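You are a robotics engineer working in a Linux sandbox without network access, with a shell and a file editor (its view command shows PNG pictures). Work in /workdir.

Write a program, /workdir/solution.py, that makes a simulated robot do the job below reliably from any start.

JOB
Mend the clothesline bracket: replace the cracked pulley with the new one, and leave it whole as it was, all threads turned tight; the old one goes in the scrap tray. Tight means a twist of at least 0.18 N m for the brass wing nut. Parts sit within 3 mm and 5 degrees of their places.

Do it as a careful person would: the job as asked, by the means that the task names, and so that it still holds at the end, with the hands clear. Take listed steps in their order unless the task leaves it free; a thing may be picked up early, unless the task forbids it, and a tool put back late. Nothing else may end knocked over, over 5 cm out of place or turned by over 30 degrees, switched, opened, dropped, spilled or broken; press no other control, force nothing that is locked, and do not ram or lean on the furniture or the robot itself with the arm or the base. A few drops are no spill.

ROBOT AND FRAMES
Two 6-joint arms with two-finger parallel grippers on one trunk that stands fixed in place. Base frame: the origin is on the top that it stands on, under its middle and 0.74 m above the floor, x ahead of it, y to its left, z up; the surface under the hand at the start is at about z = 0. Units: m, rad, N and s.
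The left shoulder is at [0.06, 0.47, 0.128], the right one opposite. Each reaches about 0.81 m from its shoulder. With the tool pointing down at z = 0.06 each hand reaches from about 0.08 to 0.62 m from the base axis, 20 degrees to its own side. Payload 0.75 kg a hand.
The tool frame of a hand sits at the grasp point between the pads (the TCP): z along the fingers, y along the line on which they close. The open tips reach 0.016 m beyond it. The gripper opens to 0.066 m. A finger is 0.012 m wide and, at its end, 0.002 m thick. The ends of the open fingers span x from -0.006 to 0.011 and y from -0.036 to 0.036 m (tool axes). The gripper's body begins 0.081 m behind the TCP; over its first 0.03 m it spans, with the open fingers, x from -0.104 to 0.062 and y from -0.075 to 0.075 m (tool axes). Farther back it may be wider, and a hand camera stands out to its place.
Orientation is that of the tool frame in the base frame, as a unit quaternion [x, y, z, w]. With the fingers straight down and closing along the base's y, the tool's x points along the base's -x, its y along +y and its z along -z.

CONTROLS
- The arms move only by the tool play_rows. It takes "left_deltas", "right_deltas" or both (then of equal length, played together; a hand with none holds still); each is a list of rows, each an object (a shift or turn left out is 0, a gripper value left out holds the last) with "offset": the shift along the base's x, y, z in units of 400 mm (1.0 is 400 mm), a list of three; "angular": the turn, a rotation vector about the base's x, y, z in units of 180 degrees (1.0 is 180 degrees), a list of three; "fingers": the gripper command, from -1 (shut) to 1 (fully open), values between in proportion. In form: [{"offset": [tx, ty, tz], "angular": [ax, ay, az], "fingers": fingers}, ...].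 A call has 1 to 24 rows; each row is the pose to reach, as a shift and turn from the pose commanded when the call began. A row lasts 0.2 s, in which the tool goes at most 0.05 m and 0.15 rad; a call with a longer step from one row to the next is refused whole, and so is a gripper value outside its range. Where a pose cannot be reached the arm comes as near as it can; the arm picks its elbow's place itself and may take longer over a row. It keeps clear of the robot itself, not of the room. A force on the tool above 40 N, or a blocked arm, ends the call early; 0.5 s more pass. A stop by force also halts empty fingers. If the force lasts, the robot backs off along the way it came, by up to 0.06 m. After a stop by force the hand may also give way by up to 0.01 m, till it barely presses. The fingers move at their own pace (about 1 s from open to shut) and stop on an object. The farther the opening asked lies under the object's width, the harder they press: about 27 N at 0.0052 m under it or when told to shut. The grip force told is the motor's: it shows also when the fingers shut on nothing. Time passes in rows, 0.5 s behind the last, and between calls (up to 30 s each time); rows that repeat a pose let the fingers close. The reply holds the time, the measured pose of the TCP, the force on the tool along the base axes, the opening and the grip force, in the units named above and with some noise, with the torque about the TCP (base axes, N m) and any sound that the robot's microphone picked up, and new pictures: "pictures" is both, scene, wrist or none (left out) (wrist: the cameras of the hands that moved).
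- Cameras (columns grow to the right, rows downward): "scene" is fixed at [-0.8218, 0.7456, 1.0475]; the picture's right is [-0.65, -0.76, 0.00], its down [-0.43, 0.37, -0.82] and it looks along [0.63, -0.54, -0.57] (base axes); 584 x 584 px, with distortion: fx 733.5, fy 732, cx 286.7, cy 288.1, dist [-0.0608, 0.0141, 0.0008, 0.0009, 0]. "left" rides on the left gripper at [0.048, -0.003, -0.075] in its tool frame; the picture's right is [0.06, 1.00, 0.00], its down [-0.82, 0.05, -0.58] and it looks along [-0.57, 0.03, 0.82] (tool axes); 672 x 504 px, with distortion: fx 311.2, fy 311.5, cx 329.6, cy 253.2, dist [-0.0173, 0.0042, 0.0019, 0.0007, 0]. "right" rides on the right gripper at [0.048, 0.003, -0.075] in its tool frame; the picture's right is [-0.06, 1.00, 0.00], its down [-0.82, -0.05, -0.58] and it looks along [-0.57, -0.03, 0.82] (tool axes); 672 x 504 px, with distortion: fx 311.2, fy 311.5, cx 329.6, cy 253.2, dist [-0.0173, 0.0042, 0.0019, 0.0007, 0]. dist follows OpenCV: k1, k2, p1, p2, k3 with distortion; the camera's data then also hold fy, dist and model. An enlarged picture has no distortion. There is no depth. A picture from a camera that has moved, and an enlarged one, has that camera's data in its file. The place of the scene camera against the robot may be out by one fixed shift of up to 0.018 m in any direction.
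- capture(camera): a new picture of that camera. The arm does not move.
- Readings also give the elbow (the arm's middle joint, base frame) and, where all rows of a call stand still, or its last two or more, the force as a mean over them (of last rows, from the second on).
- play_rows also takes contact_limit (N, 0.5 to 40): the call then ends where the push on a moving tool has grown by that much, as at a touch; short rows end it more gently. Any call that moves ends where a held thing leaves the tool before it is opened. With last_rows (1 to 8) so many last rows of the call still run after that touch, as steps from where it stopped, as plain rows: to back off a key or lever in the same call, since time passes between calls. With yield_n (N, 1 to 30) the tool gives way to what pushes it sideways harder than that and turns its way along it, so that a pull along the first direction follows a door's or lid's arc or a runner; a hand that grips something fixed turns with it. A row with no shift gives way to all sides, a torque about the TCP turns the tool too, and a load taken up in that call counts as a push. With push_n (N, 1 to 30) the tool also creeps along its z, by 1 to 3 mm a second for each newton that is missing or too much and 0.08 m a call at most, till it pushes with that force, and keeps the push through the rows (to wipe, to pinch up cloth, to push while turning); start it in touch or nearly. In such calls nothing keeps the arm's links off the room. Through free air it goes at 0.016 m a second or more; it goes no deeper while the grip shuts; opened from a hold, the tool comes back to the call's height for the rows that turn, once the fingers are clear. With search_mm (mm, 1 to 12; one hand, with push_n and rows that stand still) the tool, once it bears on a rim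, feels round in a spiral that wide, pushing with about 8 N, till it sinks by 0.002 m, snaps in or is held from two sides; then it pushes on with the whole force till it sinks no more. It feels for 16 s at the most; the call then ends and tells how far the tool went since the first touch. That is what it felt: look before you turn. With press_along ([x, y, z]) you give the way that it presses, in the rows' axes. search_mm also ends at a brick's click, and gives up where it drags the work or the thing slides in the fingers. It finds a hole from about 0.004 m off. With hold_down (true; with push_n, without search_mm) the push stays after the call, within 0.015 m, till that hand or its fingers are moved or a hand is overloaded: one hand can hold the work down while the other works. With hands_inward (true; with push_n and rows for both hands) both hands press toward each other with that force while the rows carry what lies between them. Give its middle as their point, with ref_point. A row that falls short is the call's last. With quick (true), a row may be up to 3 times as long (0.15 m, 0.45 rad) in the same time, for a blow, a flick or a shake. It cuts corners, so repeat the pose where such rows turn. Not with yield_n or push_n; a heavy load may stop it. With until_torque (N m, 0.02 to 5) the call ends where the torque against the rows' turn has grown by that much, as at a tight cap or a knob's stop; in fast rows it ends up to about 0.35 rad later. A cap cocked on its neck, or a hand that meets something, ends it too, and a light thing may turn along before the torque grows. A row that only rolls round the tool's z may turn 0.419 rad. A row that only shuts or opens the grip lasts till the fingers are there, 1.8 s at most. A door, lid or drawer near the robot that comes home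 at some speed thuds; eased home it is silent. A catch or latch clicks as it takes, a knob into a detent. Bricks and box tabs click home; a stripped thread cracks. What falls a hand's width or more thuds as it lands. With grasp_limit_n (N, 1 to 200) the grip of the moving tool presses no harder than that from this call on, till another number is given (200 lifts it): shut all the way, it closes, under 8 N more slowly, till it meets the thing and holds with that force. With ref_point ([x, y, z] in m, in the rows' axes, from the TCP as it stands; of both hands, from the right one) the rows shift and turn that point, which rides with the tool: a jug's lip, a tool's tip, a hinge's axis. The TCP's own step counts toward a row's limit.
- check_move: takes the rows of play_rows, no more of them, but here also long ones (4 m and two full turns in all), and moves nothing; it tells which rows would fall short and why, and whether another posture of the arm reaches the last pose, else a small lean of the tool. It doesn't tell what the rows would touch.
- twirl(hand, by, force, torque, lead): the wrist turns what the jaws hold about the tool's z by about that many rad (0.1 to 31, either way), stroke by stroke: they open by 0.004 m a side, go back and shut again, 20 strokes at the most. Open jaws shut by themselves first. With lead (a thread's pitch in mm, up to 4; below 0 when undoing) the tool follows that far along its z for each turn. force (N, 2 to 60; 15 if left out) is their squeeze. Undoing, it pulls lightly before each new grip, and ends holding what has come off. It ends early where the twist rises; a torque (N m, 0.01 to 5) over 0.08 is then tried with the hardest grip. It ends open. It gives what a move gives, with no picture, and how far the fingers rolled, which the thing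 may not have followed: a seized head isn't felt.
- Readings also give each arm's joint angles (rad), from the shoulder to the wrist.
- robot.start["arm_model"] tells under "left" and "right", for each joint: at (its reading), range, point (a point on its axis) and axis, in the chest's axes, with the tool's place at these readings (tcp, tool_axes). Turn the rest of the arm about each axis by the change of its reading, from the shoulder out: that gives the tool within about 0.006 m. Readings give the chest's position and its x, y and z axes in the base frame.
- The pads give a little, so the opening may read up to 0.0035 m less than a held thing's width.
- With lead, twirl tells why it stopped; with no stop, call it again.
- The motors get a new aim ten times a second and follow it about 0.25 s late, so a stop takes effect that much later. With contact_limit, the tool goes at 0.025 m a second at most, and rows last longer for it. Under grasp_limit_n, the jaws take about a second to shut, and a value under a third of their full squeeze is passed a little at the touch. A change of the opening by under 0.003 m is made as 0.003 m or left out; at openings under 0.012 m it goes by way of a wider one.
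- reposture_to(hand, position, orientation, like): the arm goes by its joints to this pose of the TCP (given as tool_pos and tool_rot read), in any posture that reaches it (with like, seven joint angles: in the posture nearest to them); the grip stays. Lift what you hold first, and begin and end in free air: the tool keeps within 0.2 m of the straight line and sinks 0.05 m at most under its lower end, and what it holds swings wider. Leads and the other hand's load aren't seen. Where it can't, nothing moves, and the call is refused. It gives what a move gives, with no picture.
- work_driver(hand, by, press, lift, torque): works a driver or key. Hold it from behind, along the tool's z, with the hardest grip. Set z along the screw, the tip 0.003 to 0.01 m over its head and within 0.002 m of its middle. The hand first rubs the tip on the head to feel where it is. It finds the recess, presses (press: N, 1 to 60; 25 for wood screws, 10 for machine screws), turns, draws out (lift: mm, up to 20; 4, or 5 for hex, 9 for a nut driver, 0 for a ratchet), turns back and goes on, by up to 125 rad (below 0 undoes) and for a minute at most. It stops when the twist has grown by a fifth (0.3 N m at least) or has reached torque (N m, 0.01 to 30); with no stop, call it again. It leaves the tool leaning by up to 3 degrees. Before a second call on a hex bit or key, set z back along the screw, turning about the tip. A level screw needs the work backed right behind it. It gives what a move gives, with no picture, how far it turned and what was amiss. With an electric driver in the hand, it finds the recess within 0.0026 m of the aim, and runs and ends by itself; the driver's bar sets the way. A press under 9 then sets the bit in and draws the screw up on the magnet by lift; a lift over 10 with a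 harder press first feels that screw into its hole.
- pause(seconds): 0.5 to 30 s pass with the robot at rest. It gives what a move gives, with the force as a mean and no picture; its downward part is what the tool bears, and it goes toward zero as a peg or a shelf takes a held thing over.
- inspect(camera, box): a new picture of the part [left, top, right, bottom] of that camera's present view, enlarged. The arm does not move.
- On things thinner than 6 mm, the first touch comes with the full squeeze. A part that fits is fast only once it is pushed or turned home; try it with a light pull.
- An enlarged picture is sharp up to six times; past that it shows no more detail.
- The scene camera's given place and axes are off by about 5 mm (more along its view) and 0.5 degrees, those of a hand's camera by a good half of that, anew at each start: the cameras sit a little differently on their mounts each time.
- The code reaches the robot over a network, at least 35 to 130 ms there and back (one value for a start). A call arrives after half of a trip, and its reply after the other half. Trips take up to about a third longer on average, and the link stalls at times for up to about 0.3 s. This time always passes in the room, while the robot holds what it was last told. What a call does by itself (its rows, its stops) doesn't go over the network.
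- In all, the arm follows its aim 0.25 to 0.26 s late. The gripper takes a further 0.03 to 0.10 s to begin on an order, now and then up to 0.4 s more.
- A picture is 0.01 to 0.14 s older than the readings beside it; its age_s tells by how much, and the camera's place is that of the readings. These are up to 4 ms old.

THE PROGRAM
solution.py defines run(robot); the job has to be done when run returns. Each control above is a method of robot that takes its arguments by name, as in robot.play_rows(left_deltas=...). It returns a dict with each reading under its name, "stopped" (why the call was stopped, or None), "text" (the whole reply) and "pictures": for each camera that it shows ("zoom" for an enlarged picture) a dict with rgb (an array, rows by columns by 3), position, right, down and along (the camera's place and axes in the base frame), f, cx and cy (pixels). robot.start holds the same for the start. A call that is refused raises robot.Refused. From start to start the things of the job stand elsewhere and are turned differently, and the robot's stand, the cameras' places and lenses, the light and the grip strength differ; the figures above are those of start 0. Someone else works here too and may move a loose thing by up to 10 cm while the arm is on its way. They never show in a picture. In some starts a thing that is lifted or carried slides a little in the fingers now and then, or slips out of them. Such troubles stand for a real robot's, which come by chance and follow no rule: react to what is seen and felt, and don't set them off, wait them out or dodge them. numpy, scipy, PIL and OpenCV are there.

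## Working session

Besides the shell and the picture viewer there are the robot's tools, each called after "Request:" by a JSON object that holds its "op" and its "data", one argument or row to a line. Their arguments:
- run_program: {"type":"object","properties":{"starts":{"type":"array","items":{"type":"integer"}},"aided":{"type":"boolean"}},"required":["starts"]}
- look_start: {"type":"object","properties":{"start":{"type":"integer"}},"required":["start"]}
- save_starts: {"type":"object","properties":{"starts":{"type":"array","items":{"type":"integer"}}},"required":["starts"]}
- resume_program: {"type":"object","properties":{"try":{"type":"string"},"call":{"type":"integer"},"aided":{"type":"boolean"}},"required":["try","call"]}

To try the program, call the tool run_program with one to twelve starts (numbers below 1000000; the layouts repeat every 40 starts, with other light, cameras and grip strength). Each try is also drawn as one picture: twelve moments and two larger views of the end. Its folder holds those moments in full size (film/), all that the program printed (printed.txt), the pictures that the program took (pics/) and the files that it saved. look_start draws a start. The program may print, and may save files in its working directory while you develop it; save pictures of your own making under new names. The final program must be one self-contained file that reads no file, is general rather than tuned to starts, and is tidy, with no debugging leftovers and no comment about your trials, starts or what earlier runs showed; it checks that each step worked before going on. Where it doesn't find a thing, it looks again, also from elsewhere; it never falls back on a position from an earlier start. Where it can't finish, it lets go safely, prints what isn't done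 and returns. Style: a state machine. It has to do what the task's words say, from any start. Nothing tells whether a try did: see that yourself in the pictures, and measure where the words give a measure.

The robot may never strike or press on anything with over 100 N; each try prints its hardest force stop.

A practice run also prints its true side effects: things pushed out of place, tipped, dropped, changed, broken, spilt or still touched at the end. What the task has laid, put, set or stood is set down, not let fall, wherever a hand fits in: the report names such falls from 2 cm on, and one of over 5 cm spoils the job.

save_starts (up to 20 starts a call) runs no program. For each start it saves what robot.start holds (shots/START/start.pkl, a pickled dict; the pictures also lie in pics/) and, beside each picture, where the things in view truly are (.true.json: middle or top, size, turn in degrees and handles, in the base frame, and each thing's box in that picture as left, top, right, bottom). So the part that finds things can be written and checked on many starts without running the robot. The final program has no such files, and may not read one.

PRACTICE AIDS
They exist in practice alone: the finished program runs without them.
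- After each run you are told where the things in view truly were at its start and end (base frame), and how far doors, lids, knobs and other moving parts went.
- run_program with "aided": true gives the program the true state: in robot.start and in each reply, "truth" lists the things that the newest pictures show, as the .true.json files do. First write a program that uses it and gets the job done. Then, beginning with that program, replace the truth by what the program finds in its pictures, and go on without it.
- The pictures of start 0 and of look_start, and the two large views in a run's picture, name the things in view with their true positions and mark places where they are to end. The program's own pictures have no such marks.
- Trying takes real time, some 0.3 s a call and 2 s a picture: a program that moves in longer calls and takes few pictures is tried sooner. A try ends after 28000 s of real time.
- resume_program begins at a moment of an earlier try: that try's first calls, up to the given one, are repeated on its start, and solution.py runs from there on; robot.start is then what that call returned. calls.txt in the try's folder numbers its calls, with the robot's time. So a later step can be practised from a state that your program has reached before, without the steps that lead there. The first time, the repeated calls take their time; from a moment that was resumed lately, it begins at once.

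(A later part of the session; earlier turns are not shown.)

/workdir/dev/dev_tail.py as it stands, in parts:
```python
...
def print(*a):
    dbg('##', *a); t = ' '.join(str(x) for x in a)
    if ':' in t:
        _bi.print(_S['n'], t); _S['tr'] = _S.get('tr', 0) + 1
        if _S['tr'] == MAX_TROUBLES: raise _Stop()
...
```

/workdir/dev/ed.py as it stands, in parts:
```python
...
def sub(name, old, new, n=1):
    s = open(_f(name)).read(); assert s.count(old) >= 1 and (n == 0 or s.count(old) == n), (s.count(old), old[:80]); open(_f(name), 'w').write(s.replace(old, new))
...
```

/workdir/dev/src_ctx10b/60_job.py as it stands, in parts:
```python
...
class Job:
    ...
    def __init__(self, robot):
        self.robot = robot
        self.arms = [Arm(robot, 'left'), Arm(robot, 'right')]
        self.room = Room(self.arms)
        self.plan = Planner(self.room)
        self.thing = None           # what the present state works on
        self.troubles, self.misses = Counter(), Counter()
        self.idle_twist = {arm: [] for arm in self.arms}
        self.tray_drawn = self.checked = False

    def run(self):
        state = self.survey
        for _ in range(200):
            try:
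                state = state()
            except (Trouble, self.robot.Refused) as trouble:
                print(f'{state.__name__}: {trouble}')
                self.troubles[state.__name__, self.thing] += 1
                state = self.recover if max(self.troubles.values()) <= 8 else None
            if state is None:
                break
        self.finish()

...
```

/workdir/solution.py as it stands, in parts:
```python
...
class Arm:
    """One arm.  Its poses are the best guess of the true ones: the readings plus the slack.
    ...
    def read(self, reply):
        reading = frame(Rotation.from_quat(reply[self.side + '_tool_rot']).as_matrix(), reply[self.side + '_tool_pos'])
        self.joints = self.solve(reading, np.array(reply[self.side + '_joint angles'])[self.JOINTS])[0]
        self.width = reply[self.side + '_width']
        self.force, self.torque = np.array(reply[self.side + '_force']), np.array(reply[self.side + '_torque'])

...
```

```bash
cd /workdir/dev; cat src/20_sight.py; sed -n 1,131p src/10_shapes.py
```

```text
# ---------------------------------------------------------------- sight

WOOD = np.array([180.0, 135.0, 78.0])
# The mix of red, green and blue that falls off across the edge of each colour.  For cream, any change counts.
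MIXES = {'green': (-1, 1, 0), 'red': (1, -1.4, 0), 'brass': (0, 0.7, -1), 'grey': (0, -0.7, 1), 'hole': (0, 0.7, -1),
         'dark': (-1, -1, -1)}
Stroke = namedtuple('Stroke', 'part own corners')
Fit = namedtuple('Fit', 'values spread support edges')


def white_balance(pictures):
    """Channel gains that bring the table top to its standard colour."""
    pixels = np.vstack([cv2.blur(picture['rgb'], (5, 5))[:250:4, ::4].reshape(-1, 3) for picture in pictures]) + 1.0
    red, green, blue = pixels.T
    wood = (red > 50) & (blue < 0.65 * red) & (green > 0.5 * red) & (green < red)
    return WOOD / np.median(pixels[wood], axis=0) if wood.sum() > 100 else np.ones(3)


def camera_pose(picture):
    axes = np.array([picture['right'], picture['down'], picture['along']], float).T
    return frame(Rotation.from_matrix(axes).as_matrix(), picture['position'])


def sample(image, pixels):
    pixels = np.asarray(pixels, np.float32)
    return cv2.remap(image, pixels[..., 0], pixels[..., 1], cv2.INTER_LINEAR, borderMode=cv2.BORDER_REPLICATE)


class View:
    """One picture, with the camera's pose in the room and the bodies known to be in it."""

    def __init__(self, picture, gains):
        self.focus = np.array([picture['f'], picture.get('fy', picture['f'])])
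        self.centre = np.array([picture['cx'], picture['cy']])
        matrix = np.eye(3)
        matrix[:2, :2], matrix[:2, 2] = np.diag(self.focus), self.centre
        rgb = cv2.undistort(np.ascontiguousarray(picture['rgb']), matrix, np.array(picture.get('dist', [0] * 5), float))
        self.size = np.array(rgb.shape[1::-1])
        self.rgb = cv2.GaussianBlur(rgb * gains.astype(np.float32), (0, 0), 0.8)
        r, g, b = cv2.split(self.rgb)
        pale = b - 0.7 * g + 17
        grey = (b > 0.8 * g) & (g > 55) & (r < 1.3 * g) & (r > 0.8 * g)
        # Brass mirrors what is near it, so on steel or under the hand it is only yellower than its surroundings.
        blueness = (b + 4) / (g + 1)
        light, dim = (cv2.morphologyEx(image, cv2.MORPH_BLACKHAT, np.ones((51, 51))) for image in (pale, blueness))
        self.shows = {
            'green': g - r > 0.08 * (g + r) + 3,
            'red': r > 1.9 * g + 10,
            'brass': ((pale < -14) | (pale < 15) & (light > 32) | (blueness < 0.3) & (dim > 0.18)) & (r > 1.1 * g),
            'grey': grey,
            'cream': (g > 0.83 * r) & (g < r) & (b * r < g * (1.85 * g - 0.8 * r)) & (b < 0.88 * g) & (b > 0.5 * g) & (g > 45),
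            'hole': ~grey,
            'dark': np.maximum(r, b) < 75,
            'wood': (abs(r - 1.22 * g - 15) < 12 + np.maximum(pale, 0)) & (pale > -15) & (b < 0.87 * g) & (r > 1.15 * g) & (g > 45)}
        self.pose = np.eye(4)
        self.below = []     # (body, pose) of the things in the room
        self.above = []     # (body, pose) of the fingers and of what they hold

    def pixels(self, points):
        """Where points given in the camera's axes show."""
        return points[..., :2] / np.maximum(points[..., 2:], 1e-4) * self.focus + self.centre

    def inside(self, pixels, margin=3):
        return ((pixels > margin) & (pixels < self.size - 1 - margin)).all(axis=-1)

    def ground(self, pixel, height):
        """The point at that height which shows at the pixel, or None above the horizon."""
        ray = self.pose[:3, :3] @ np.r_[(pixel - self.centre) / self.focus, 1]
        return self.pose[:3, 3] + ray * (height - self.pose[2, 3]) / ray[2] if ray[2] < -0.2 else None

    def corners(self, part, pose):
        """The corners of a part's outline, in the camera's axes."""
        points = apply(inverse(self.pose) @ pose, part.points)
        behind = points[:, 2] < 0.01
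        if behind.all():
            return None
        if behind.any():
            a, b = points[behind][:, None], points[~behind][None]
            cuts = a + (b - a) * (0.01 - a[..., 2:]) / (b[..., 2:] - a[..., 2:])
            points = np.vstack([points[~behind], cuts.reshape(-1, 3)])
        return points[cv2.convexHull(self.pixels(points).astype(np.float32), returnPoints=False)[:, 0]]

    def paint(self, body=(), pose=None, held=False):
        """Draw all parts from the bottom up.  Gives them and, per pixel, the number of the top one."""
        def parts(bodies, own=False):
            return [(part, where, own) for parts, where in bodies for part in parts]

        def height(layer):
            """Things lie in the tray and wing nuts on the bar, even where their heights are guessed too low."""
            colour, heights = layer[0].colour, apply(layer[1], layer[0].points)[:, 2]
            raised = 0.02 * (colour == 'brass' and heights.min() > 0.07)
            return -1 if colour == 'red' else min(heights.mean(), heights.min() + 0.006) + raised
        own = parts([(body, pose)], True)
        layers = sorted(parts(self.below) + own * (not held), key=height) + parts(self.above) + own * held
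        strokes, numbers = [], np.full(self.size[::-1], -1, np.int16)
        for part, where, is_own in layers:
            corners = self.corners(part, where)
            if corners is None:
                continue
            outline = np.round(self.pixels(corners) * 8).astype(np.int32)
            cv2.fillConvexPoly(numbers, outline, len(strokes), shift=3)
            if not is_own and part.colour in (None, 'dark', 'brass'):
                cv2.polylines(numbers, [outline], True, len(strokes), 4, shift=3)
            strokes.append(Stroke(part, is_own, corners))
        return strokes, numbers

    def outline(self, body, pose, held):
        """Points on the body's visible edges: per part, in the body's axes, with pixels and normals."""
        strokes, numbers = self.paint(body, pose, held)
        colours = np.array([stroke.part.colour for stroke in strokes] + [None])
        for number, (part, own, corners) in enumerate(strokes):
            if not (own and part.colour and part.weight):
                continue
            ends = np.vstack([corners, corners[:1]])
            path = self.pixels(ends)
            sides = np.diff(path, axis=0)
            length = np.r_[0, np.cumsum(np.hypot(*sides.T) + 1e-9)]
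            spots = np.arange(1, length[-1], 4.0 if length[-1] > 200 else 2.5)
            pixels = np.c_[np.interp(spots, length, path[:, 0]), np.interp(spots, length, path[:, 1])]
            depths = 1 / np.interp(spots, length, 1 / ends[:, 2])
            normals = (sides[:, ::-1] * [1, -1] / np.diff(length)[:, None])[np.searchsorted(length, spots) - 1]
            keep = self.inside(pixels, 5)
            pixels, depths, normals = pixels[keep], depths[keep], normals[keep]
            inner, outer = (numbers[tuple(np.round(pixels + step * normals).astype(int).T[::-1])] for step in (-1.5, 2.5))
            keep = (colours[inner] == part.colour) & (outer < number) & (colours[outer] != part.colour)
            if keep.any():
                points = np.c_[(pixels - self.centre) / self.focus, np.ones(len(pixels))] * depths[:, None]
                yield part, apply(inverse(pose) @ self.pose, points[keep]), pixels[keep], normals[keep]

    def edges(self, colour, pixels, normals, reach):
        """For each point, how far along its normal the colour ends, or NaN if it does not."""
        steps = np.arange(-reach - 2, reach + 2.1, 0.5)
        lines = pixels[:, None] + normals[:, None] * steps[:, None]
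        rgb, shows = sample(self.rgb, lines), sample(self.shows[colour].view(np.uint8), lines) > 0
        change = rgb[:, 3:-5] - rgb[:, 5:-3]
        fall = change @ MIXES[colour] if colour in MIXES else np.linalg.norm(change, axis=2)
        # Shadows on the table may pass for brass, so there a steep fall is enough.
        ends = ~shows[:, 8:] | (colour == 'brass') & (fall > 3)
        proper = (shows[:, :-8] | shows[:, 2:-6]) & ends & self.inside(lines[:, 4:-4])
        worth = fall * proper / (1 + (steps[4:-4] / reach) ** 2)
        rows, best = np.arange(len(pixels)), np.clip(worth.argmax(axis=1), 1, fall.shape[1] - 2)
        a, b, c = (fall[rows, best + k] for k in (-1, 0, 1))
        offsets = steps[4:-4][best] + 0.5 * np.clip((a - c) / np.minimum(2 * (a - 2 * b + c), -1e-6), -1, 1)
        return np.where(proper[rows, best] & (b > 2), offsets, np.nan)

    def match(self, body, pose, reach, held=False):
        """Slide the body's picture by up to reach pixels.  Gives the best agreement (up to 1) and its pose."""
        strokes, numbers = self.paint(body, pose, held)
        own = [number for number, stroke in enumerate(strokes) if stroke.own]
        if not own:
            return 0.0, pose
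        numbers = numbers[::2, ::2]
        covered = np.array([not stroke.own and number > own[0] for number, stroke in enumerate(strokes)] + [False])[numbers]
        alone = np.full(np.add(numbers.shape, 2 * reach), -1, np.int16)
        for number in own:
            outline = np.round((self.pixels(strokes[number].corners) / 2 + reach) * 8).astype(np.int32)
            cv2.fillConvexPoly(alone, outline, number, shift=3)
        left, top, wide, high = cv2.boundingRect(cv2.dilate((alone >= 0).view(np.uint8), np.ones((9, 9))))
        half, total, most = reach // 2, 0.0, 0.0
        for colour in {part.colour for part in body} - {None, 'hole'}:
            is_colour = np.array([stroke.part.colour == colour for stroke in strokes] + [False])
            area = is_colour[alone[top:top + high, left:left + wide]].astype(np.float32)
            if area.sum() < 4:
                continue
            rim = cv2.dilate(area, np.ones((7, 7))) - area
            template = area / area.sum() - rim / max(rim.sum(), 1)
            foreign = is_colour[numbers] & ~np.isin(numbers, own)
            seen = np.pad(np.where(covered | foreign, 0, self.shows[colour][::2, ::2] - 0.5).astype(np.float32), reach + half)
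            total = total + cv2.matchTemplate(seen[top:top + high + 2 * half, left:left + wide + 2 * half], template, cv2.TM_CCORR)
            most += 1
        if not most:
            return 0.0, pose
        _, best, _, spot = cv2.minMaxLoc(total)
        middle = apply(pose, np.vstack([part.points for part in body if part.colour]).mean(axis=0))
        there = self.ground(self.pixels(apply(inverse(self.pose), middle)) + 2 * (np.array(spot) - half), middle[2])
        return (0.0, pose) if there is None else (best / most, shifted(pose, there - middle))

    def fit(self, body, place, spread, start=None, held=False, reaches=(10, 6, 3, 2)):
        """Fit the body's outline to the picture.

        place(values) gives the body's pose; the values are expected round zero, with the
        covariance spread @ spread.T.  The first edges are sought from the pose start.
        """
        x, camera = np.zeros(spread.shape[1]), inverse(self.pose)
        for reach in reaches:
            traces = list(self.outline(body, place(spread @ x) if start is None else start, held))
            if not traces:
                return Fit(spread @ x, spread, 0.0, 0)
            offsets = np.concatenate([self.edges(part.colour, pixels, normals, reach) for part, _, pixels, normals in traces])
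            found = np.isfinite(offsets)
            points, pixels, normals = (np.vstack([trace[k] for trace in traces])[found] for k in (1, 2, 3))
            targets = (pixels * normals).sum(axis=1) + offsets[found]

            def misses(x):
                return (self.pixels(apply(camera @ place(spread @ x), points)) * normals).sum(axis=1) - targets
            for scale in (100 if start is not None else reach, reach / 2, reach / 4):
                miss = misses(x)
                slopes = np.array([misses(x + step) - miss for step in np.eye(len(x)) * 1e-3]).T * 1e3
                weighted = slopes.T / (1 + (miss / scale) ** 2)
                normal = weighted @ slopes + np.eye(len(x))
                x = x - np.linalg.solve(normal, weighted @ miss + x)
            start = None
        good = abs(misses(x)) < 1.2
        weights = np.concatenate([[part.weight] * len(points) for part, points, _, _ in traces])
        support = weights[found][good].sum() / weights.sum()
        return Fit(spread @ x, spread @ np.linalg.inv(np.linalg.cholesky(normal)).T, support, good.sum())

    def along_bar(self, pose):
        """How far the bar lies lengthwise from that pose: its edges and holes fit at many places, its grey strip at one."""
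        xs = np.arange(-240, 241, 2)
        points = apply(inverse(self.pose) @ pose, box(xs, (-7, 7, -18, 18), (10,))).reshape(-1, 4, 3)
        pixels = np.clip(self.pixels(points), 0, 2000)
        seen = (sample((self.paint()[1] < 0).view(np.uint8), pixels) > 0) & self.inside(pixels) & (points[..., 2] > 0)
        greyness = sample(self.rgb, pixels) @ MIXES['grey']
        signs = (np.sign(greyness[:, :2] - greyness[:, 2:] - 12) * seen[:, :2] * seen[:, 2:]).sum(axis=1)
        return xs[(np.convolve(signs, np.ones(113), 'same') - 0.02 * abs(xs)).argmax()] / 1000

    def blobs(self, colour, height):
        """The places at that height of the patches of a colour that no known body explains."""
        strokes, numbers = self.paint()
        explained = np.array([stroke.part.colour in (colour, 'dark') for stroke in strokes] + [False])[numbers]
        unexplained = self.shows[colour] & ~explained
        _, _, stats, middles = cv2.connectedComponentsWithStats(cv2.dilate(unexplained.view(np.uint8), np.ones((3, 3))))
        for area, middle in zip(stats[1:, cv2.CC_STAT_AREA], middles[1:]):
            point = self.ground(middle, height)
            if point is not None and area > 40:
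                distance = np.linalg.norm(point - self.pose[:3, 3])
                depth = (point - self.pose[:3, 3]) @ self.pose[:3, 2]
                yield point, area * depth ** 3 / distance / self.focus.prod()


# ---------------------------------------------------------------- shapes

# A body is a list of convex parts.  A part without a colour only hides what lies behind
# it.  Its weight tells how surely its outline shows; at 0 the outline is not used.
Part = namedtuple('Part', 'colour points weight', defaults=[1])


def angles(count, span=2 * np.pi):
    return np.arange(count) * span / count


def box(xs, ys, zs):
    return np.array(list(itertools.product(xs, ys, zs))) / 1000


def disc(radius, zs, x=0, y=0, corners=40):
    return np.array([(x + radius * np.cos(a), y + radius * np.sin(a), z) for a in angles(corners) for z in zs]) / 1000


def pulley_body(colour, x=0, z=0):
    return [Part(colour, np.vstack([disc(28, (z + face, z + face + 2.5), x), disc(20, (z + 9,), x)]), weight)
            for face, weight in ((0, 0.3), (15.5, 1))]


def nut_body():
    wing = ((5, 2.8), (10, 3.9), (14.7, 7.7), (18, 12.5), (18, 18.7), (15.5, 20.8), (12.3, 21), (10.8, 19.5), (5.5, 10.5))
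    wings = [np.array([(side * x, y, z) for x, z in wing for y in (-1.6, 1.6)]) / 1000 for side in (-1, 1)]
    return [Part('brass', points) for points in [disc(7, (0, 11), corners=24)] + wings]


def bar_body():
    holes = [Part('hole', disc(3.6, (10.1,), x, corners=16)) for x in (-90, 0, 90)]
    return [Part(None, box((-112, 112), (-12, 12), (0, 9.9))), Part('grey', box((-112, 112), (-12.25, 12.25), (10,)))] + holes


def tray_body():
    corners = itertools.product((-1, 1), repeat=2)
    rings = [disc(9, (z,), sx * (51 - inset), sy * (46 - inset), 16) for sx, sy in corners for z, inset in ((0, 2), (28, 0))]
    return [Part('red', np.vstack(rings))]


def bracket_body():
    """What stays in place: arm, blocks, wall plate, pins and the two sound pulleys."""
    parts = [Part(None, box((-163, 184), (-12.5, 12.5), (31, 55))), Part('grey', box((-160, 184), (-11, 11), (56,)), 0),
             Part(None, box((183, 188), (-41, 41), (3, 84))), Part(None, disc(4, (56.5, 86), corners=8))]
    for x in (-140, 152):
        parts += [Part(None, box((x - 16, x + 16), (-51, 51), (0, 35))), Part(None, box((x - 9, x + 9), (-15, 15), (31, 59)))]
    for x in (-90, 90):
        parts += pulley_body('green', x, 59) + [Part(None, disc(3, (88.2, 102.5), x, corners=8))]
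    return parts


def finger_slice(width, side, height):
    """The corners of a finger's cross-section, so many millimetres behind its tip."""
    inner, outer, z = width * 500, width * 500 + 1.83 + 0.435 * height, 16 - height
    corners = [(-2.35 - 0.361 * height, inner + 0.102 * height), (-2.35 - 0.361 * height, outer),
               (7.6 + 0.203 * height, outer), (7.6 + 0.203 * height, inner + 0.102 * height)]
    return np.array([(x, side * y, z) for x, y in corners]) / 1000


def fingers_body(width):
    return [Part('dark', np.vstack([finger_slice(width, side, height) for height in span]), int(span[0] == 0))
            for side in (-1, 1) for span in ((0, 40), (36, 95))]


def hand_points(width):
    """Points spread over the fingers, their rail, the camera, the handle and the wrist."""
    def grid(*spans):
        return box(*(np.linspace(low, high, 1 + int(np.ceil((high - low) / 16))) for low, high in spans))
    points = []
    for side, height in itertools.product((-1, 1), (0, 6, 12, 20, 28, 36, 45, 55, 65, 80, 95)):
        corners = finger_slice(width, side, min(height, 65))
        corners[:, 2] = (16 - height) / 1000
        corners[2:, 0] += 0.009 * (height >= 55)
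        points += [corners, (corners + np.roll(corners, 1, axis=0)) / 2]
    points += [grid((-24, 24), (-75, 75), (-81, -81)), grid((45, 66), (-22, 22), (-72, -72)),
               box((-24, 0, 24), (-75, 75), (-110,)), box((66,), (-22, 0, 22), (-95,)),
               grid((-110, -30), (-22, 22), (-106, -106)), box((-110,), (-22, 0, 22), (-126, -146)),
               disc(34, (-125, -155, -185, -215), corners=8)]
    return np.vstack(points)


def solid(points):
    """The faces of a convex solid, as rows of outward normal and offset."""
    return np.unique(ConvexHull(points).equations.round(5), axis=0)


def solids_of(body):
    return [solid(part.points) for part in body if np.ptp(part.points[:, 2]) > 0]


def grasp_at(height, yaw, lean=0.0, x=0.0, y=0.0):
    """The tool's pose on a thing when the middle of the pads' ends is at that height on it."""
    return hand_down(x, y, height, yaw, lean) @ at(-0.0023, 0, -0.012)


def resting(kind, spot, tilt):
    """A thing's pose when it lies on a spot, tipped about its x axis."""
    points = apply(turned(x=tilt), kind.points)
    return spot @ at(0, -points[:, 1].mean(), -points[:, 2].min()) @ turned(x=tilt) if tilt else spot


# points: spread over its surface; yaws: turns at which it looks different; width: across the grasp;
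# opening: of the fingers that go round it; grasps: the tool's poses on it, in groups of like ones;
# tilts: about its x axis, at which it may come to lie; girth: the height and width at which it is held then.
Kind = namedtuple('Kind', 'body solids points height yaws width opening grasps tilts girth', defaults=[(), None])


def pulley_kind(colour):
    points = disc(28, (0, 18), corners=16)
    grasps = [[grasp_at(0.007, yaw, lean) for yaw in angles(16)] for lean in np.radians([0, -15, 15, -30, 30])]
    return Kind(pulley_body(colour), [solid(points)], points, 0.018, [0.0], 0.056, 0.066, grasps, (0.5, 1.57), (0.009, 0.056))


HUB = 0.008     # the height at which a wing nut is held
NUT = Kind(nut_body(), solids_of(nut_body()), np.vstack([part.points for part in nut_body()])[::3], 0.021,
           angles(12, np.pi), 0.014, 0.05, [[grasp_at(HUB, yaw) for yaw in angles(2)]], (1.57, 2.03, 3.14), (0.014, 0.036))
BAR = Kind(bar_body(), solids_of(bar_body()), box(np.linspace(-112, 112, 15), (-12, 0, 12), (0, 10)), 0.01,
           angles(24, np.pi), 0.024, 0.05, [[grasp_at(0.006, yaw)] for yaw in angles(2)])
TRAY = Kind(tray_body(),
            [solid(box((side * 54, side * 60), (-55, 55), (0, 28))) for side in (-1, 1)]
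            + [solid(box((-60, 60), (side * 49, side * 55), (0, 28))) for side in (-1, 1)],
            box(np.linspace(-58, 58, 7), np.linspace(-53, 53, 7), (2, 20)), 0.028, angles(12, np.pi), 0.003, 0.024,
            [[grasp_at(0.02, yaw + flip, 0, *apply(at(yaw=yaw), [along, wall, 0])[:2]) for flip in angles(2)
              for yaw, wall in zip(angles(4), (0.053, 0.058) * 2) for along in (-0.03, 0, 0.03)]])
BRACKET = Kind(bracket_body(), solids_of(bracket_body()), None, 0.1, [], 0, 0, [])
POLE = [solid(disc(50, (0, 40), corners=12)),
        solid(np.vstack([disc(42, (40,), corners=12), disc(30, (110,), corners=12)])),
        solid(np.vstack([disc(23, (100,), corners=12), disc(23, (600,), -160, corners=12)]))]
```

```bash
cd /workdir/dev; python3 - <<'E'
from ed import sub
sub('60_job.py', """        self.robot = robot
        self.arms = [Arm(robot, 'left'), Arm(robot, 'right')]""", """        self.faults = (Trouble, robot.Refused, np.linalg.LinAlgError, cv2.error)
        self.arms = [Arm(robot, 'left'), Arm(robot, 'right')]""")
E
sed -i 's/except (Trouble, self.robot.Refused) as trouble:/except self.faults as trouble:/' src/60_job.py; grep -n 'faults\|self.robot' src/60_job.py dev_tail.py | head; ./build.sh final; python3 -m pyflakes ../solution.py 2>&1 | head; grep -n -i 'debug\|trial\|start [0-9]\|open(' ../solution.py
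```

```text
src/60_job.py:13:        self.robot = robot
src/60_job.py:27:            except self.faults as trouble:
src/60_job.py:238:            except self.faults as trouble:
1695 ../solution.py
python3.13: No module named pyflakesTraceback (most recent call last):
  File "<stdin>", line 2, in <module>
  File "/workdir/dev/ed.py", line 5, in sub
    s = open(_f(name)).read(); assert s.count(old) >= 1 and (n == 0 or s.count(old) == n), (s.count(old), old[:80]); open(_f(name), 'w').write(s.replace(old, new))
        ~~~~^^^^^^^^^^
FileNotFoundError: [Errno 2] No such file or directory: '/workdir/dev/60_job.py'
```

```bash
cd /workdir/dev; cat ed.py; python3 - <<'E'
p='src/60_job.py'
s=open(p).read()
old="""        self.robot = robot
        self.arms = [Arm(robot, 'left'), Arm(robot, 'right')]"""
assert s.count(old)==1
s=s.replace(old,"""        self.faults = (Trouble, robot.Refused, np.linalg.LinAlgError, cv2.error)
        self.arms = [Arm(robot, 'left'), Arm(robot, 'right')]""")
open(p,'w').write(s)
E
grep -n 'faults\|self.robot' src/60_job.py; grep -n 'robot' dev_tail.py | head; ./build.sh final; sed -n '/^class Job/,/^    def survey/p' ../solution.py; python3 -c "
import sys; sys.path.insert(0,'/workdir'); import solution; print(solution.run)"
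```

```text
# tiny edit helper: sub(file, old, new), between(file, start, end, new)
def _f(name):
    import glob; return glob.glob(f'/workdir/dev/src/*{name}*.py')[0] if '.' not in name else '/workdir/dev/' + name
def sub(name, old, new, n=1):
    s = open(_f(name)).read(); assert s.count(old) >= 1 and (n == 0 or s.count(old) == n), (s.count(old), old[:80]); open(_f(name), 'w').write(s.replace(old, new))
def between(name, start, end, new):
    s = open(_f(name)).read(); assert s.count(start) == 1, (s.count(start), start); a = s.index(start); b = s.index(end, a + 1) if end else len(s); open(_f(name), 'w').write(s[:a] + new + s[b:])
13:        self.faults = (Trouble, robot.Refused, np.linalg.LinAlgError, cv2.error)
27:            except self.faults as trouble:
238:            except self.faults as trouble:
17:    def __init__(s, robot): s._r = robot; s.start = robot.start; s.Refused = robot.Refused
110:def run(robot):
111:    job = Job(_Rec(robot))
1695 ../solution.py
class Job:
    """The state machine.  Each state is a method that returns the next state."""

    # Where a hand looks from, at a height that clears everything: x, distance to its own side, yaw, lean.
    LOOKOUTS = [(0.34, 0.2, 0, 0), (0.27, 0.17, 0, 0), (0.19, 0.17, 0, 0), (0.11, 0.17, 0, 0),
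                (0.06, 0.2, 1.57, 0), (0.06, 0.2, 3.07, 0), (0.03, 0.2, 3.07, -0.3)]
    HIGH = 0.3
    FIRM, TIGHT = 0.25, 0.36        # twists above the free-running reading: the least and the aim (0.18 N m is asked for)

    def __init__(self, robot):
        self.faults = (Trouble, robot.Refused, np.linalg.LinAlgError, cv2.error)
        self.arms = [Arm(robot, 'left'), Arm(robot, 'right')]
        self.room = Room(self.arms)
        self.plan = Planner(self.room)
        self.thing = None           # what the present state works on
        self.troubles, self.misses = Counter(), Counter()
        self.idle_twist = {arm: [] for arm in self.arms}
        self.tray_drawn = self.checked = False

    def run(self):
        state = self.survey
        for _ in range(200):
            try:
                state = state()
            except self.faults as trouble:
                print(f'{state.__name__}: {trouble}')
                self.troubles[state.__name__, self.thing] += 1
                state = self.recover if max(self.troubles.values()) <= 8 else None
            if state is None:
                break
        self.finish()

    # ---- states

    def survey(self):
<function run at 0x7f434363cf40>
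```

Request:
{"op": "run_program", "data": {
  "starts": [325,326,327,328,329,330,331,332,333,334,335,338]
}}

```text
start 325: the program ran to its end; ended at 1798 s after 881 calls; force stops 0; side effects: none; picture: runs/045_start325/film.png
truly, at the start (base frame, m): pulley middle [0.195, -0.015, 0.068], turned -90.0 degrees; pulley middle [0.312, -0.244, 0.009], turned 135.0 degrees; pulley middle [0.195, -0.195, 0.068], turned -90.0 degrees; keeper bar middle [0.195, -0.105, 0.083], turned -90.0 degrees; brass wing nut middle [0.195, -0.015, 0.099], turned -90.0 degrees; brass wing nut middle [0.195, -0.195, 0.099], turned -90.0 degrees; cracked pulley middle [0.195, -0.105, 0.068], turned -90.0 degrees; scrap tray top [0.23, 0.195, 0.004], turned -86.0 degrees; leaflet middle [0.487, 0.026, 0.133], turned -85.0 degrees; scrap tray middle [0.23, 0.195, 0.014], turned -86.0 degrees
truly, at the end (base frame, m): pulley middle [0.195, -0.015, 0.068], turned -90.0 degrees; pulley middle [0.195, -0.105, 0.068], turned 45.0 degrees; pulley middle [0.195, -0.195, 0.068], turned -90.0 degrees; keeper bar middle [0.196, -0.106, 0.083], turned -90.0 degrees; brass wing nut middle [0.195, -0.015, 0.099], turned 54.0 degrees; brass wing nut middle [0.195, -0.195, 0.099], turned 52.0 degrees; cracked pulley middle [0.232, 0.193, 0.013], turned -177.0 degrees; scrap tray top [0.23, 0.195, 0.004], turned -86.0 degrees; scrap tray middle [0.23, 0.195, 0.014], turned -86.0 degrees
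unscrew wing nut
unscrew wing nut
lay_aside keeper bar
scrap cracked pulley
mount new pulley
mount keeper bar
mount wing nut
mount wing nut
mount wing nut
mount wing nut
tighten wing nut
tighten wing nut
inspect 
Done: the bracket is mended.

start 326: the program ran to its end; ended at 1772 s after 862 calls; force stops 0; side effects: none; picture: runs/045_start326/film.png
truly, at the start (base frame, m): pulley middle [0.195, -0.015, 0.068], turned -90.0 degrees; pulley middle [0.128, -0.328, 0.009], turned 130.0 degrees; pulley middle [0.195, -0.195, 0.068], turned -90.0 degrees; keeper bar middle [0.195, -0.105, 0.083], turned -90.0 degrees; brass wing nut middle [0.195, -0.015, 0.099], turned -90.0 degrees; brass wing nut middle [0.195, -0.195, 0.099], turned -90.0 degrees; cracked pulley middle [0.195, -0.105, 0.068], turned -90.0 degrees; scrap tray top [0.23, 0.195, 0.004], turned -86.0 degrees; leaflet middle [0.563, -0.061, 0.133], turned -97.0 degrees; scrap tray middle [0.23, 0.195, 0.014], turned -86.0 degrees
truly, at the end (base frame, m): pulley middle [0.195, -0.015, 0.068], turned -90.0 degrees; pulley middle [0.195, -0.105, 0.068], turned 126.0 degrees; pulley middle [0.195, -0.195, 0.068], turned -90.0 degrees; keeper bar middle [0.196, -0.105, 0.083], turned -90.0 degrees; brass wing nut middle [0.195, -0.015, 0.099], turned -143.0 degrees; brass wing nut middle [0.195, -0.195, 0.099], turned 52.0 degrees; cracked pulley middle [0.233, 0.198, 0.013], turned -176.0 degrees; scrap tray top [0.23, 0.195, 0.004], turned -86.0 degrees; scrap tray middle [0.23, 0.195, 0.014], turned -86.0 degrees
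unscrew wing nut
unscrew wing nut
lay_aside keeper bar
scrap cracked pulley
mount new pulley
mount new pulley
mount keeper bar
mount wing nut
mount wing nut
tighten wing nut
tighten wing nut
inspect 
Done: the bracket is mended.

start 327: the program ran to its end; ended at 1672 s after 859 calls; force stops 0; side effects: none; picture: runs/045_start327/film.png
truly, at the start (base frame, m): pulley middle [0.195, -0.015, 0.068], turned -90.0 degrees; pulley middle [0.171, -0.364, 0.009], turned 41.0 degrees; pulley middle [0.195, -0.195, 0.068], turned -90.0 degrees; keeper bar middle [0.195, -0.105, 0.083], turned -90.0 degrees; brass wing nut middle [0.195, -0.015, 0.099], turned -90.0 degrees; brass wing nut middle [0.195, -0.195, 0.099], turned -90.0 degrees; cracked pulley middle [0.195, -0.105, 0.068], turned -90.0 degrees; scrap tray top [0.23, 0.195, 0.004], turned -86.0 degrees; leaflet middle [0.52, -0.047, 0.133], turned -106.0 degrees; scrap tray middle [0.23, 0.195, 0.014], turned -86.0 degrees
truly, at the end (base frame, m): pulley middle [0.195, -0.015, 0.068], turned -90.0 degrees; pulley middle [0.195, -0.105, 0.068], turned -71.0 degrees; pulley middle [0.195, -0.195, 0.068], turned -90.0 degrees; keeper bar middle [0.195, -0.105, 0.083], turned -90.0 degrees; brass wing nut middle [0.195, -0.015, 0.099], turned 52.0 degrees; brass wing nut middle [0.195, -0.195, 0.099], turned 48.0 degrees; cracked pulley middle [0.229, 0.202, 0.013], turned -176.0 degrees; scrap tray top [0.229, 0.201, 0.004], turned -86.0 degrees; scrap tray middle [0.229, 0.201, 0.014], turned -86.0 degrees
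unscrew wing nut
unscrew wing nut
lay_aside keeper bar
scrap cracked pulley
mount new pulley
mount new pulley
mount keeper bar
mount wing nut
mount wing nut
tighten wing nut
tighten wing nut
inspect 
Done: the bracket is mended.

start 328: the program ran to its end; ended at 1669 s after 835 calls; force stops 0; side effects: none; picture: runs/045_start328/film.png
truly, at the start (base frame, m): pulley middle [0.195, -0.015, 0.068], turned -90.0 degrees; pulley middle [0.068, -0.257, 0.009], turned 135.0 degrees; pulley middle [0.195, -0.195, 0.068], turned -90.0 degrees; keeper bar middle [0.195, -0.105, 0.083], turned -90.0 degrees; brass wing nut middle [0.195, -0.015, 0.099], turned -90.0 degrees; brass wing nut middle [0.195, -0.195, 0.099], turned -90.0 degrees; cracked pulley middle [0.195, -0.105, 0.068], turned -90.0 degrees; scrap tray top [0.23, 0.195, 0.004], turned -86.0 degrees; leaflet middle [0.432, -0.155, 0.133], turned -69.0 degrees; scrap tray middle [0.23, 0.195, 0.014], turned -86.0 degrees
truly, at the end (base frame, m): pulley middle [0.195, -0.015, 0.068], turned -90.0 degrees; pulley middle [0.195, -0.105, 0.068], turned 47.0 degrees; pulley middle [0.195, -0.195, 0.068], turned -90.0 degrees; keeper bar middle [0.195, -0.106, 0.083], turned -90.0 degrees; brass wing nut middle [0.195, -0.015, 0.099], turned 37.0 degrees; brass wing nut middle [0.195, -0.195, 0.099], turned 50.0 degrees; cracked pulley middle [0.23, 0.203, 0.013], turned -176.0 degrees; scrap tray top [0.229, 0.2, 0.004], turned -86.0 degrees; scrap tray middle [0.229, 0.2, 0.014], turned -86.0 degrees; leaflet middle [0.432, -0.155, 0.133], turned -69.0 degrees
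unscrew wing nut
unscrew wing nut
lay_aside keeper bar
scrap cracked pulley
mount new pulley
mount keeper bar
mount wing nut
mount wing nut
tighten wing nut
tighten wing nut
inspect 
Done: the bracket is mended.

start 329: the program ran to its end; ended at 1711 s after 867 calls; force stops 0; side effects: none; picture: runs/045_start329/film.png
truly, at the start (base frame, m): pulley middle [0.195, -0.015, 0.068], turned -90.0 degrees; pulley middle [0.099, -0.153, 0.009], turned 137.0 degrees; pulley middle [0.195, -0.195, 0.068], turned -90.0 degrees; keeper bar middle [0.195, -0.105, 0.083], turned -90.0 degrees; brass wing nut middle [0.195, -0.015, 0.099], turned -90.0 degrees; brass wing nut middle [0.195, -0.195, 0.099], turned -90.0 degrees; cracked pulley middle [0.195, -0.105, 0.068], turned -90.0 degrees; scrap tray top [0.23, 0.195, 0.004], turned -86.0 degrees; scrap tray middle [0.23, 0.195, 0.014], turned -86.0 degrees; leaflet middle [0.49, -0.16, 0.133], turned -71.0 degrees
truly, at the end (base frame, m): pulley middle [0.195, -0.015, 0.068], turned -90.0 degrees; pulley middle [0.195, -0.105, 0.068], turned -134.0 degrees; pulley middle [0.195, -0.195, 0.068], turned -90.0 degrees; keeper bar middle [0.196, -0.105, 0.083], turned -90.0 degrees; brass wing nut middle [0.195, -0.015, 0.099], turned 38.0 degrees; brass wing nut middle [0.195, -0.195, 0.099], turned 51.0 degrees; cracked pulley middle [0.228, 0.197, 0.013], turned -177.0 degrees; scrap tray top [0.23, 0.195, 0.004], turned -86.0 degrees; scrap tray middle [0.23, 0.195, 0.014], turned -86.0 degrees; leaflet middle [0.49, -0.16, 0.133], turned -71.0 degrees
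unscrew wing nut
unscrew wing nut
lay_aside keeper bar
scrap cracked pulley
mount new pulley
mount new pulley
mount keeper bar
mount wing nut
mount wing nut
mount wing nut
tighten wing nut
tighten wing nut
inspect 
find cracked pulley
Done: the bracket is mended.

start 330: the program ran to its end; ended at 1765 s after 870 calls; force stops 0; side effects: none; picture: runs/045_start330/film.png
truly, at the start (base frame, m): pulley middle [0.195, -0.015, 0.068], turned -90.0 degrees; pulley middle [0.272, -0.18, 0.009], turned -10.0 degrees; pulley middle [0.195, -0.195, 0.068], turned -90.0 degrees; keeper bar middle [0.195, -0.105, 0.083], turned -90.0 degrees; brass wing nut middle [0.195, -0.015, 0.099], turned -90.0 degrees; brass wing nut middle [0.195, -0.195, 0.099], turned -90.0 degrees; cracked pulley middle [0.195, -0.105, 0.068], turned -90.0 degrees; scrap tray top [0.23, 0.195, 0.004], turned -86.0 degrees; leaflet middle [0.463, -0.092, 0.133], turned -82.0 degrees; scrap tray middle [0.23, 0.195, 0.014], turned -86.0 degrees
truly, at the end (base frame, m): pulley middle [0.195, -0.015, 0.068], turned -90.0 degrees; pulley middle [0.195, -0.105, 0.068], turned 59.0 degrees; pulley middle [0.195, -0.195, 0.068], turned -90.0 degrees; keeper bar middle [0.196, -0.106, 0.083], turned -90.0 degrees; brass wing nut middle [0.195, -0.015, 0.099], turned 49.0 degrees; brass wing nut middle [0.195, -0.195, 0.099], turned 49.0 degrees; cracked pulley middle [0.228, 0.199, 0.013], turned -176.0 degrees; scrap tray top [0.23, 0.195, 0.004], turned -86.0 degrees; scrap tray middle [0.23, 0.195, 0.014], turned -86.0 degrees; leaflet middle [0.463, -0.092, 0.133], turned -82.0 degrees
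unscrew wing nut
unscrew wing nut
lay_aside keeper bar
scrap cracked pulley
mount new pulley
mount keeper bar
mount wing nut
mount wing nut
tighten wing nut
tighten wing nut
inspect 
Done: the bracket is mended.

start 331: the program ran to its end; ended at 1811 s after 886 calls; force stops 0; side effects: none; picture: runs/045_start331/film.png
truly, at the start (base frame, m): pulley middle [0.195, -0.015, 0.068], turned -90.0 degrees; pulley middle [0.153, -0.347, 0.009], turned -72.0 degrees; pulley middle [0.195, -0.195, 0.068], turned -90.0 degrees; keeper bar middle [0.195, -0.105, 0.083], turned -90.0 degrees; brass wing nut middle [0.195, -0.015, 0.099], turned -90.0 degrees; brass wing nut middle [0.195, -0.195, 0.099], turned -90.0 degrees; cracked pulley middle [0.195, -0.105, 0.068], turned -90.0 degrees; scrap tray top [0.23, 0.195, 0.004], turned -86.0 degrees; leaflet middle [0.44, -0.229, 0.133], turned -81.0 degrees; scrap tray middle [0.23, 0.195, 0.014], turned -86.0 degrees
truly, at the end (base frame, m): pulley middle [0.195, -0.015, 0.068], turned -90.0 degrees; pulley middle [0.196, -0.104, 0.068], turned 151.0 degrees; pulley middle [0.195, -0.195, 0.068], turned -90.0 degrees; keeper bar middle [0.195, -0.105, 0.083], turned -90.0 degrees; brass wing nut middle [0.195, -0.015, 0.099], turned 51.0 degrees; brass wing nut middle [0.195, -0.195, 0.099], turned 47.0 degrees; cracked pulley middle [0.231, 0.198, 0.013], turned -174.0 degrees; scrap tray top [0.229, 0.199, 0.004], turned -86.0 degrees; leaflet middle [0.44, -0.229, 0.133], turned -81.0 degrees; scrap tray middle [0.229, 0.199, 0.014], turned -86.0 degrees
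unscrew wing nut
unscrew wing nut
lay_aside keeper bar
scrap cracked pulley
mount new pulley
mount new pulley
mount keeper bar
mount wing nut
mount wing nut
tighten wing nut
tighten wing nut
inspect 
Done: the bracket is mended.

start 332: the program ran to its end; ended at 1759 s after 866 calls; force stops 0; side effects: none; picture: runs/045_start332/film.png
truly, at the start (base frame, m): pulley middle [0.295, -0.015, 0.068], turned -90.0 degrees; pulley middle [0.263, -0.406, 0.009], turned -49.0 degrees; pulley middle [0.295, -0.195, 0.068], turned -90.0 degrees; keeper bar middle [0.295, -0.105, 0.083], turned -90.0 degrees; brass wing nut middle [0.295, -0.015, 0.099], turned -90.0 degrees; brass wing nut middle [0.295, -0.195, 0.099], turned -90.0 degrees; cracked pulley middle [0.295, -0.105, 0.068], turned -90.0 degrees; scrap tray top [0.33, 0.195, 0.004], turned -86.0 degrees; scrap tray middle [0.33, 0.195, 0.014], turned -86.0 degrees; leaflet middle [0.593, -0.067, 0.133], turned -82.0 degrees
truly, at the end (base frame, m): pulley middle [0.295, -0.015, 0.068], turned -90.0 degrees; pulley middle [0.295, -0.105, 0.068], turned -137.0 degrees; pulley middle [0.295, -0.195, 0.068], turned -90.0 degrees; keeper bar middle [0.296, -0.105, 0.083], turned -90.0 degrees; brass wing nut middle [0.295, -0.015, 0.099], turned 56.0 degrees; brass wing nut middle [0.295, -0.195, 0.099], turned 39.0 degrees; cracked pulley middle [0.331, 0.199, 0.013], turned -176.0 degrees; scrap tray top [0.33, 0.195, 0.004], turned -86.0 degrees; scrap tray middle [0.33, 0.195, 0.014], turned -86.0 degrees
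unscrew wing nut
unscrew wing nut
lay_aside keeper bar
scrap cracked pulley
mount new pulley
mount keeper bar
mount wing nut
mount wing nut
tighten wing nut
tighten wing nut
inspect 
Done: the bracket is mended.

start 333: the program ran to its end; ended at 1721 s after 881 calls; force stops 0; side effects: none; picture: runs/045_start333/film.png
truly, at the start (base frame, m): pulley middle [0.155, 0.015, 0.068], turned 90.0 degrees; pulley middle [0.01, 0.338, 0.009], turned 63.0 degrees; pulley middle [0.155, 0.195, 0.068], turned 90.0 degrees; keeper bar middle [0.155, 0.105, 0.083], turned 90.0 degrees; brass wing nut middle [0.155, 0.015, 0.099], turned 90.0 degrees; brass wing nut middle [0.155, 0.195, 0.099], turned 90.0 degrees; cracked pulley middle [0.155, 0.105, 0.068], turned 90.0 degrees; scrap tray top [0.173, 0.037, 0.004], turned -14.0 degrees
truly, at the end (base frame, m): pulley middle [0.155, 0.015, 0.068], turned 90.0 degrees; pulley middle [0.155, 0.105, 0.068], turned 62.0 degrees; pulley middle [0.155, 0.195, 0.068], turned 90.0 degrees; keeper bar middle [0.155, 0.106, 0.083], turned 90.0 degrees; brass wing nut middle [0.155, 0.015, 0.099], turned -139.0 degrees; brass wing nut middle [0.155, 0.195, 0.099], turned -126.0 degrees; cracked pulley middle [0.221, 0.044, 0.013], turned -177.0 degrees; scrap tray top [0.206, 0.049, 0.004], turned -14.0 degrees
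unscrew wing nut
unscrew wing nut
lay_aside keeper bar
scrap cracked pulley
scrap cracked pulley
mount new pulley
mount new pulley
mount keeper bar
mount wing nut
mount wing nut
mount wing nut
tighten wing nut
tighten wing nut
inspect 
Done: the bracket is mended.

start 334: the program ran to its end; ended at 1622 s after 813 calls; force stops 0; side effects: none; picture: runs/045_start334/film.png
truly, at the start (base frame, m): pulley middle [0.195, -0.015, 0.068], turned -90.0 degrees; pulley middle [0.293, -0.192, 0.009], turned -73.0 degrees; pulley middle [0.195, -0.195, 0.068], turned -90.0 degrees; keeper bar middle [0.195, -0.105, 0.083], turned -90.0 degrees; brass wing nut middle [0.195, -0.015, 0.099], turned -90.0 degrees; brass wing nut middle [0.195, -0.195, 0.099], turned -90.0 degrees; cracked pulley middle [0.195, -0.105, 0.068], turned -90.0 degrees; scrap tray top [0.23, 0.195, 0.004], turned -86.0 degrees; leaflet middle [0.493, -0.128, 0.133], turned -75.0 degrees; scrap tray middle [0.23, 0.195, 0.014], turned -86.0 degrees
truly, at the end (base frame, m): pulley middle [0.195, -0.015, 0.068], turned -90.0 degrees; pulley middle [0.195, -0.105, 0.068], turned -10.0 degrees; pulley middle [0.195, -0.195, 0.068], turned -90.0 degrees; keeper bar middle [0.196, -0.106, 0.083], turned -90.0 degrees; brass wing nut middle [0.195, -0.015, 0.099], turned -125.0 degrees; brass wing nut middle [0.195, -0.195, 0.099], turned 50.0 degrees; cracked pulley middle [0.225, 0.2, 0.013], turned -177.0 degrees; scrap tray top [0.23, 0.198, 0.004], turned -86.0 degrees; scrap tray middle [0.23, 0.198, 0.014], turned -86.0 degrees; leaflet middle [0.493, -0.128, 0.133], turned -75.0 degrees
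unscrew wing nut
unscrew wing nut
lay_aside keeper bar
scrap cracked pulley
mount new pulley
mount new pulley
mount keeper bar
mount wing nut
mount wing nut
tighten wing nut
tighten wing nut
inspect 
Done: the bracket is mended.

start 335: the program ran to its end; ended at 1794 s after 876 calls; force stops 0; side effects: none; picture: runs/045_start335/film.png
truly, at the start (base frame, m): pulley middle [0.205, 0.015, 0.068], turned 90.0 degrees; pulley middle [0.16, 0.034, 0.009], turned -82.0 degrees; pulley middle [0.205, 0.195, 0.068], turned 90.0 degrees; keeper bar middle [0.205, 0.105, 0.083], turned 90.0 degrees; brass wing nut middle [0.205, 0.015, 0.099], turned 90.0 degrees; brass wing nut middle [0.205, 0.195, 0.099], turned 90.0 degrees; cracked pulley middle [0.205, 0.105, 0.068], turned 90.0 degrees; scrap tray top [0.17, -0.195, 0.004], turned 94.0 degrees; scrap tray middle [0.17, -0.195, 0.014], turned 94.0 degrees
truly, at the end (base frame, m): pulley middle [0.205, 0.015, 0.068], turned 90.0 degrees; pulley middle [0.205, 0.105, 0.068], turned -155.0 degrees; pulley middle [0.205, 0.195, 0.068], turned 90.0 degrees; keeper bar middle [0.204, 0.106, 0.083], turned 90.0 degrees; brass wing nut middle [0.205, 0.015, 0.099], turned 53.0 degrees; brass wing nut middle [0.205, 0.195, 0.099], turned -125.0 degrees; cracked pulley middle [0.17, -0.192, 0.013], turned -177.0 degrees; scrap tray top [0.17, -0.195, 0.004], turned 94.0 degrees; scrap tray middle [0.17, -0.195, 0.014], turned 94.0 degrees
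unscrew wing nut
unscrew wing nut
lay_aside keeper bar
scrap cracked pulley
mount new pulley
mount keeper bar
mount wing nut
mount wing nut
tighten wing nut
tighten wing nut
inspect 
Done: the bracket is mended.

start 338: the program ran to its end; ended at 1825 s after 880 calls; force stops 0; side effects: none; picture: runs/045_start338/film.png
truly, at the start (base frame, m): pulley middle [0.195, -0.015, 0.068], turned -90.0 degrees; pulley middle [0.018, -0.267, 0.009], turned -110.0 degrees; pulley middle [0.195, -0.195, 0.068], turned -90.0 degrees; keeper bar middle [0.195, -0.105, 0.083], turned -90.0 degrees; brass wing nut middle [0.195, -0.015, 0.099], turned -90.0 degrees; brass wing nut middle [0.195, -0.195, 0.099], turned -90.0 degrees; cracked pulley middle [0.195, -0.105, 0.068], turned -90.0 degrees; scrap tray top [0.23, 0.195, 0.004], turned -86.0 degrees; leaflet middle [0.435, -0.16, 0.133], turned -75.0 degrees; scrap tray middle [0.23, 0.195, 0.014], turned -86.0 degrees
truly, at the end (base frame, m): pulley middle [0.195, -0.015, 0.068], turned -90.0 degrees; pulley middle [0.195, -0.105, 0.068], turned -16.0 degrees; pulley middle [0.195, -0.195, 0.068], turned -90.0 degrees; keeper bar middle [0.195, -0.106, 0.083], turned -90.0 degrees; brass wing nut middle [0.195, -0.015, 0.099], turned 73.0 degrees; brass wing nut middle [0.195, -0.195, 0.099], turned 48.0 degrees; cracked pulley middle [0.23, 0.198, 0.013], turned -176.0 degrees; scrap tray top [0.23, 0.195, 0.004], turned -86.0 degrees; scrap tray middle [0.23, 0.195, 0.014], turned -86.0 degrees; leaflet middle [0.435, -0.16, 0.133], turned -75.0 degrees
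unscrew wing nut
unscrew wing nut
lay_aside keeper bar
scrap cracked pulley
mount new pulley
mount new pulley
mount keeper bar
mount wing nut
mount wing nut
mount wing nut
tighten wing nut
tighten wing nut
inspect 
Done: the bracket is mended.
```

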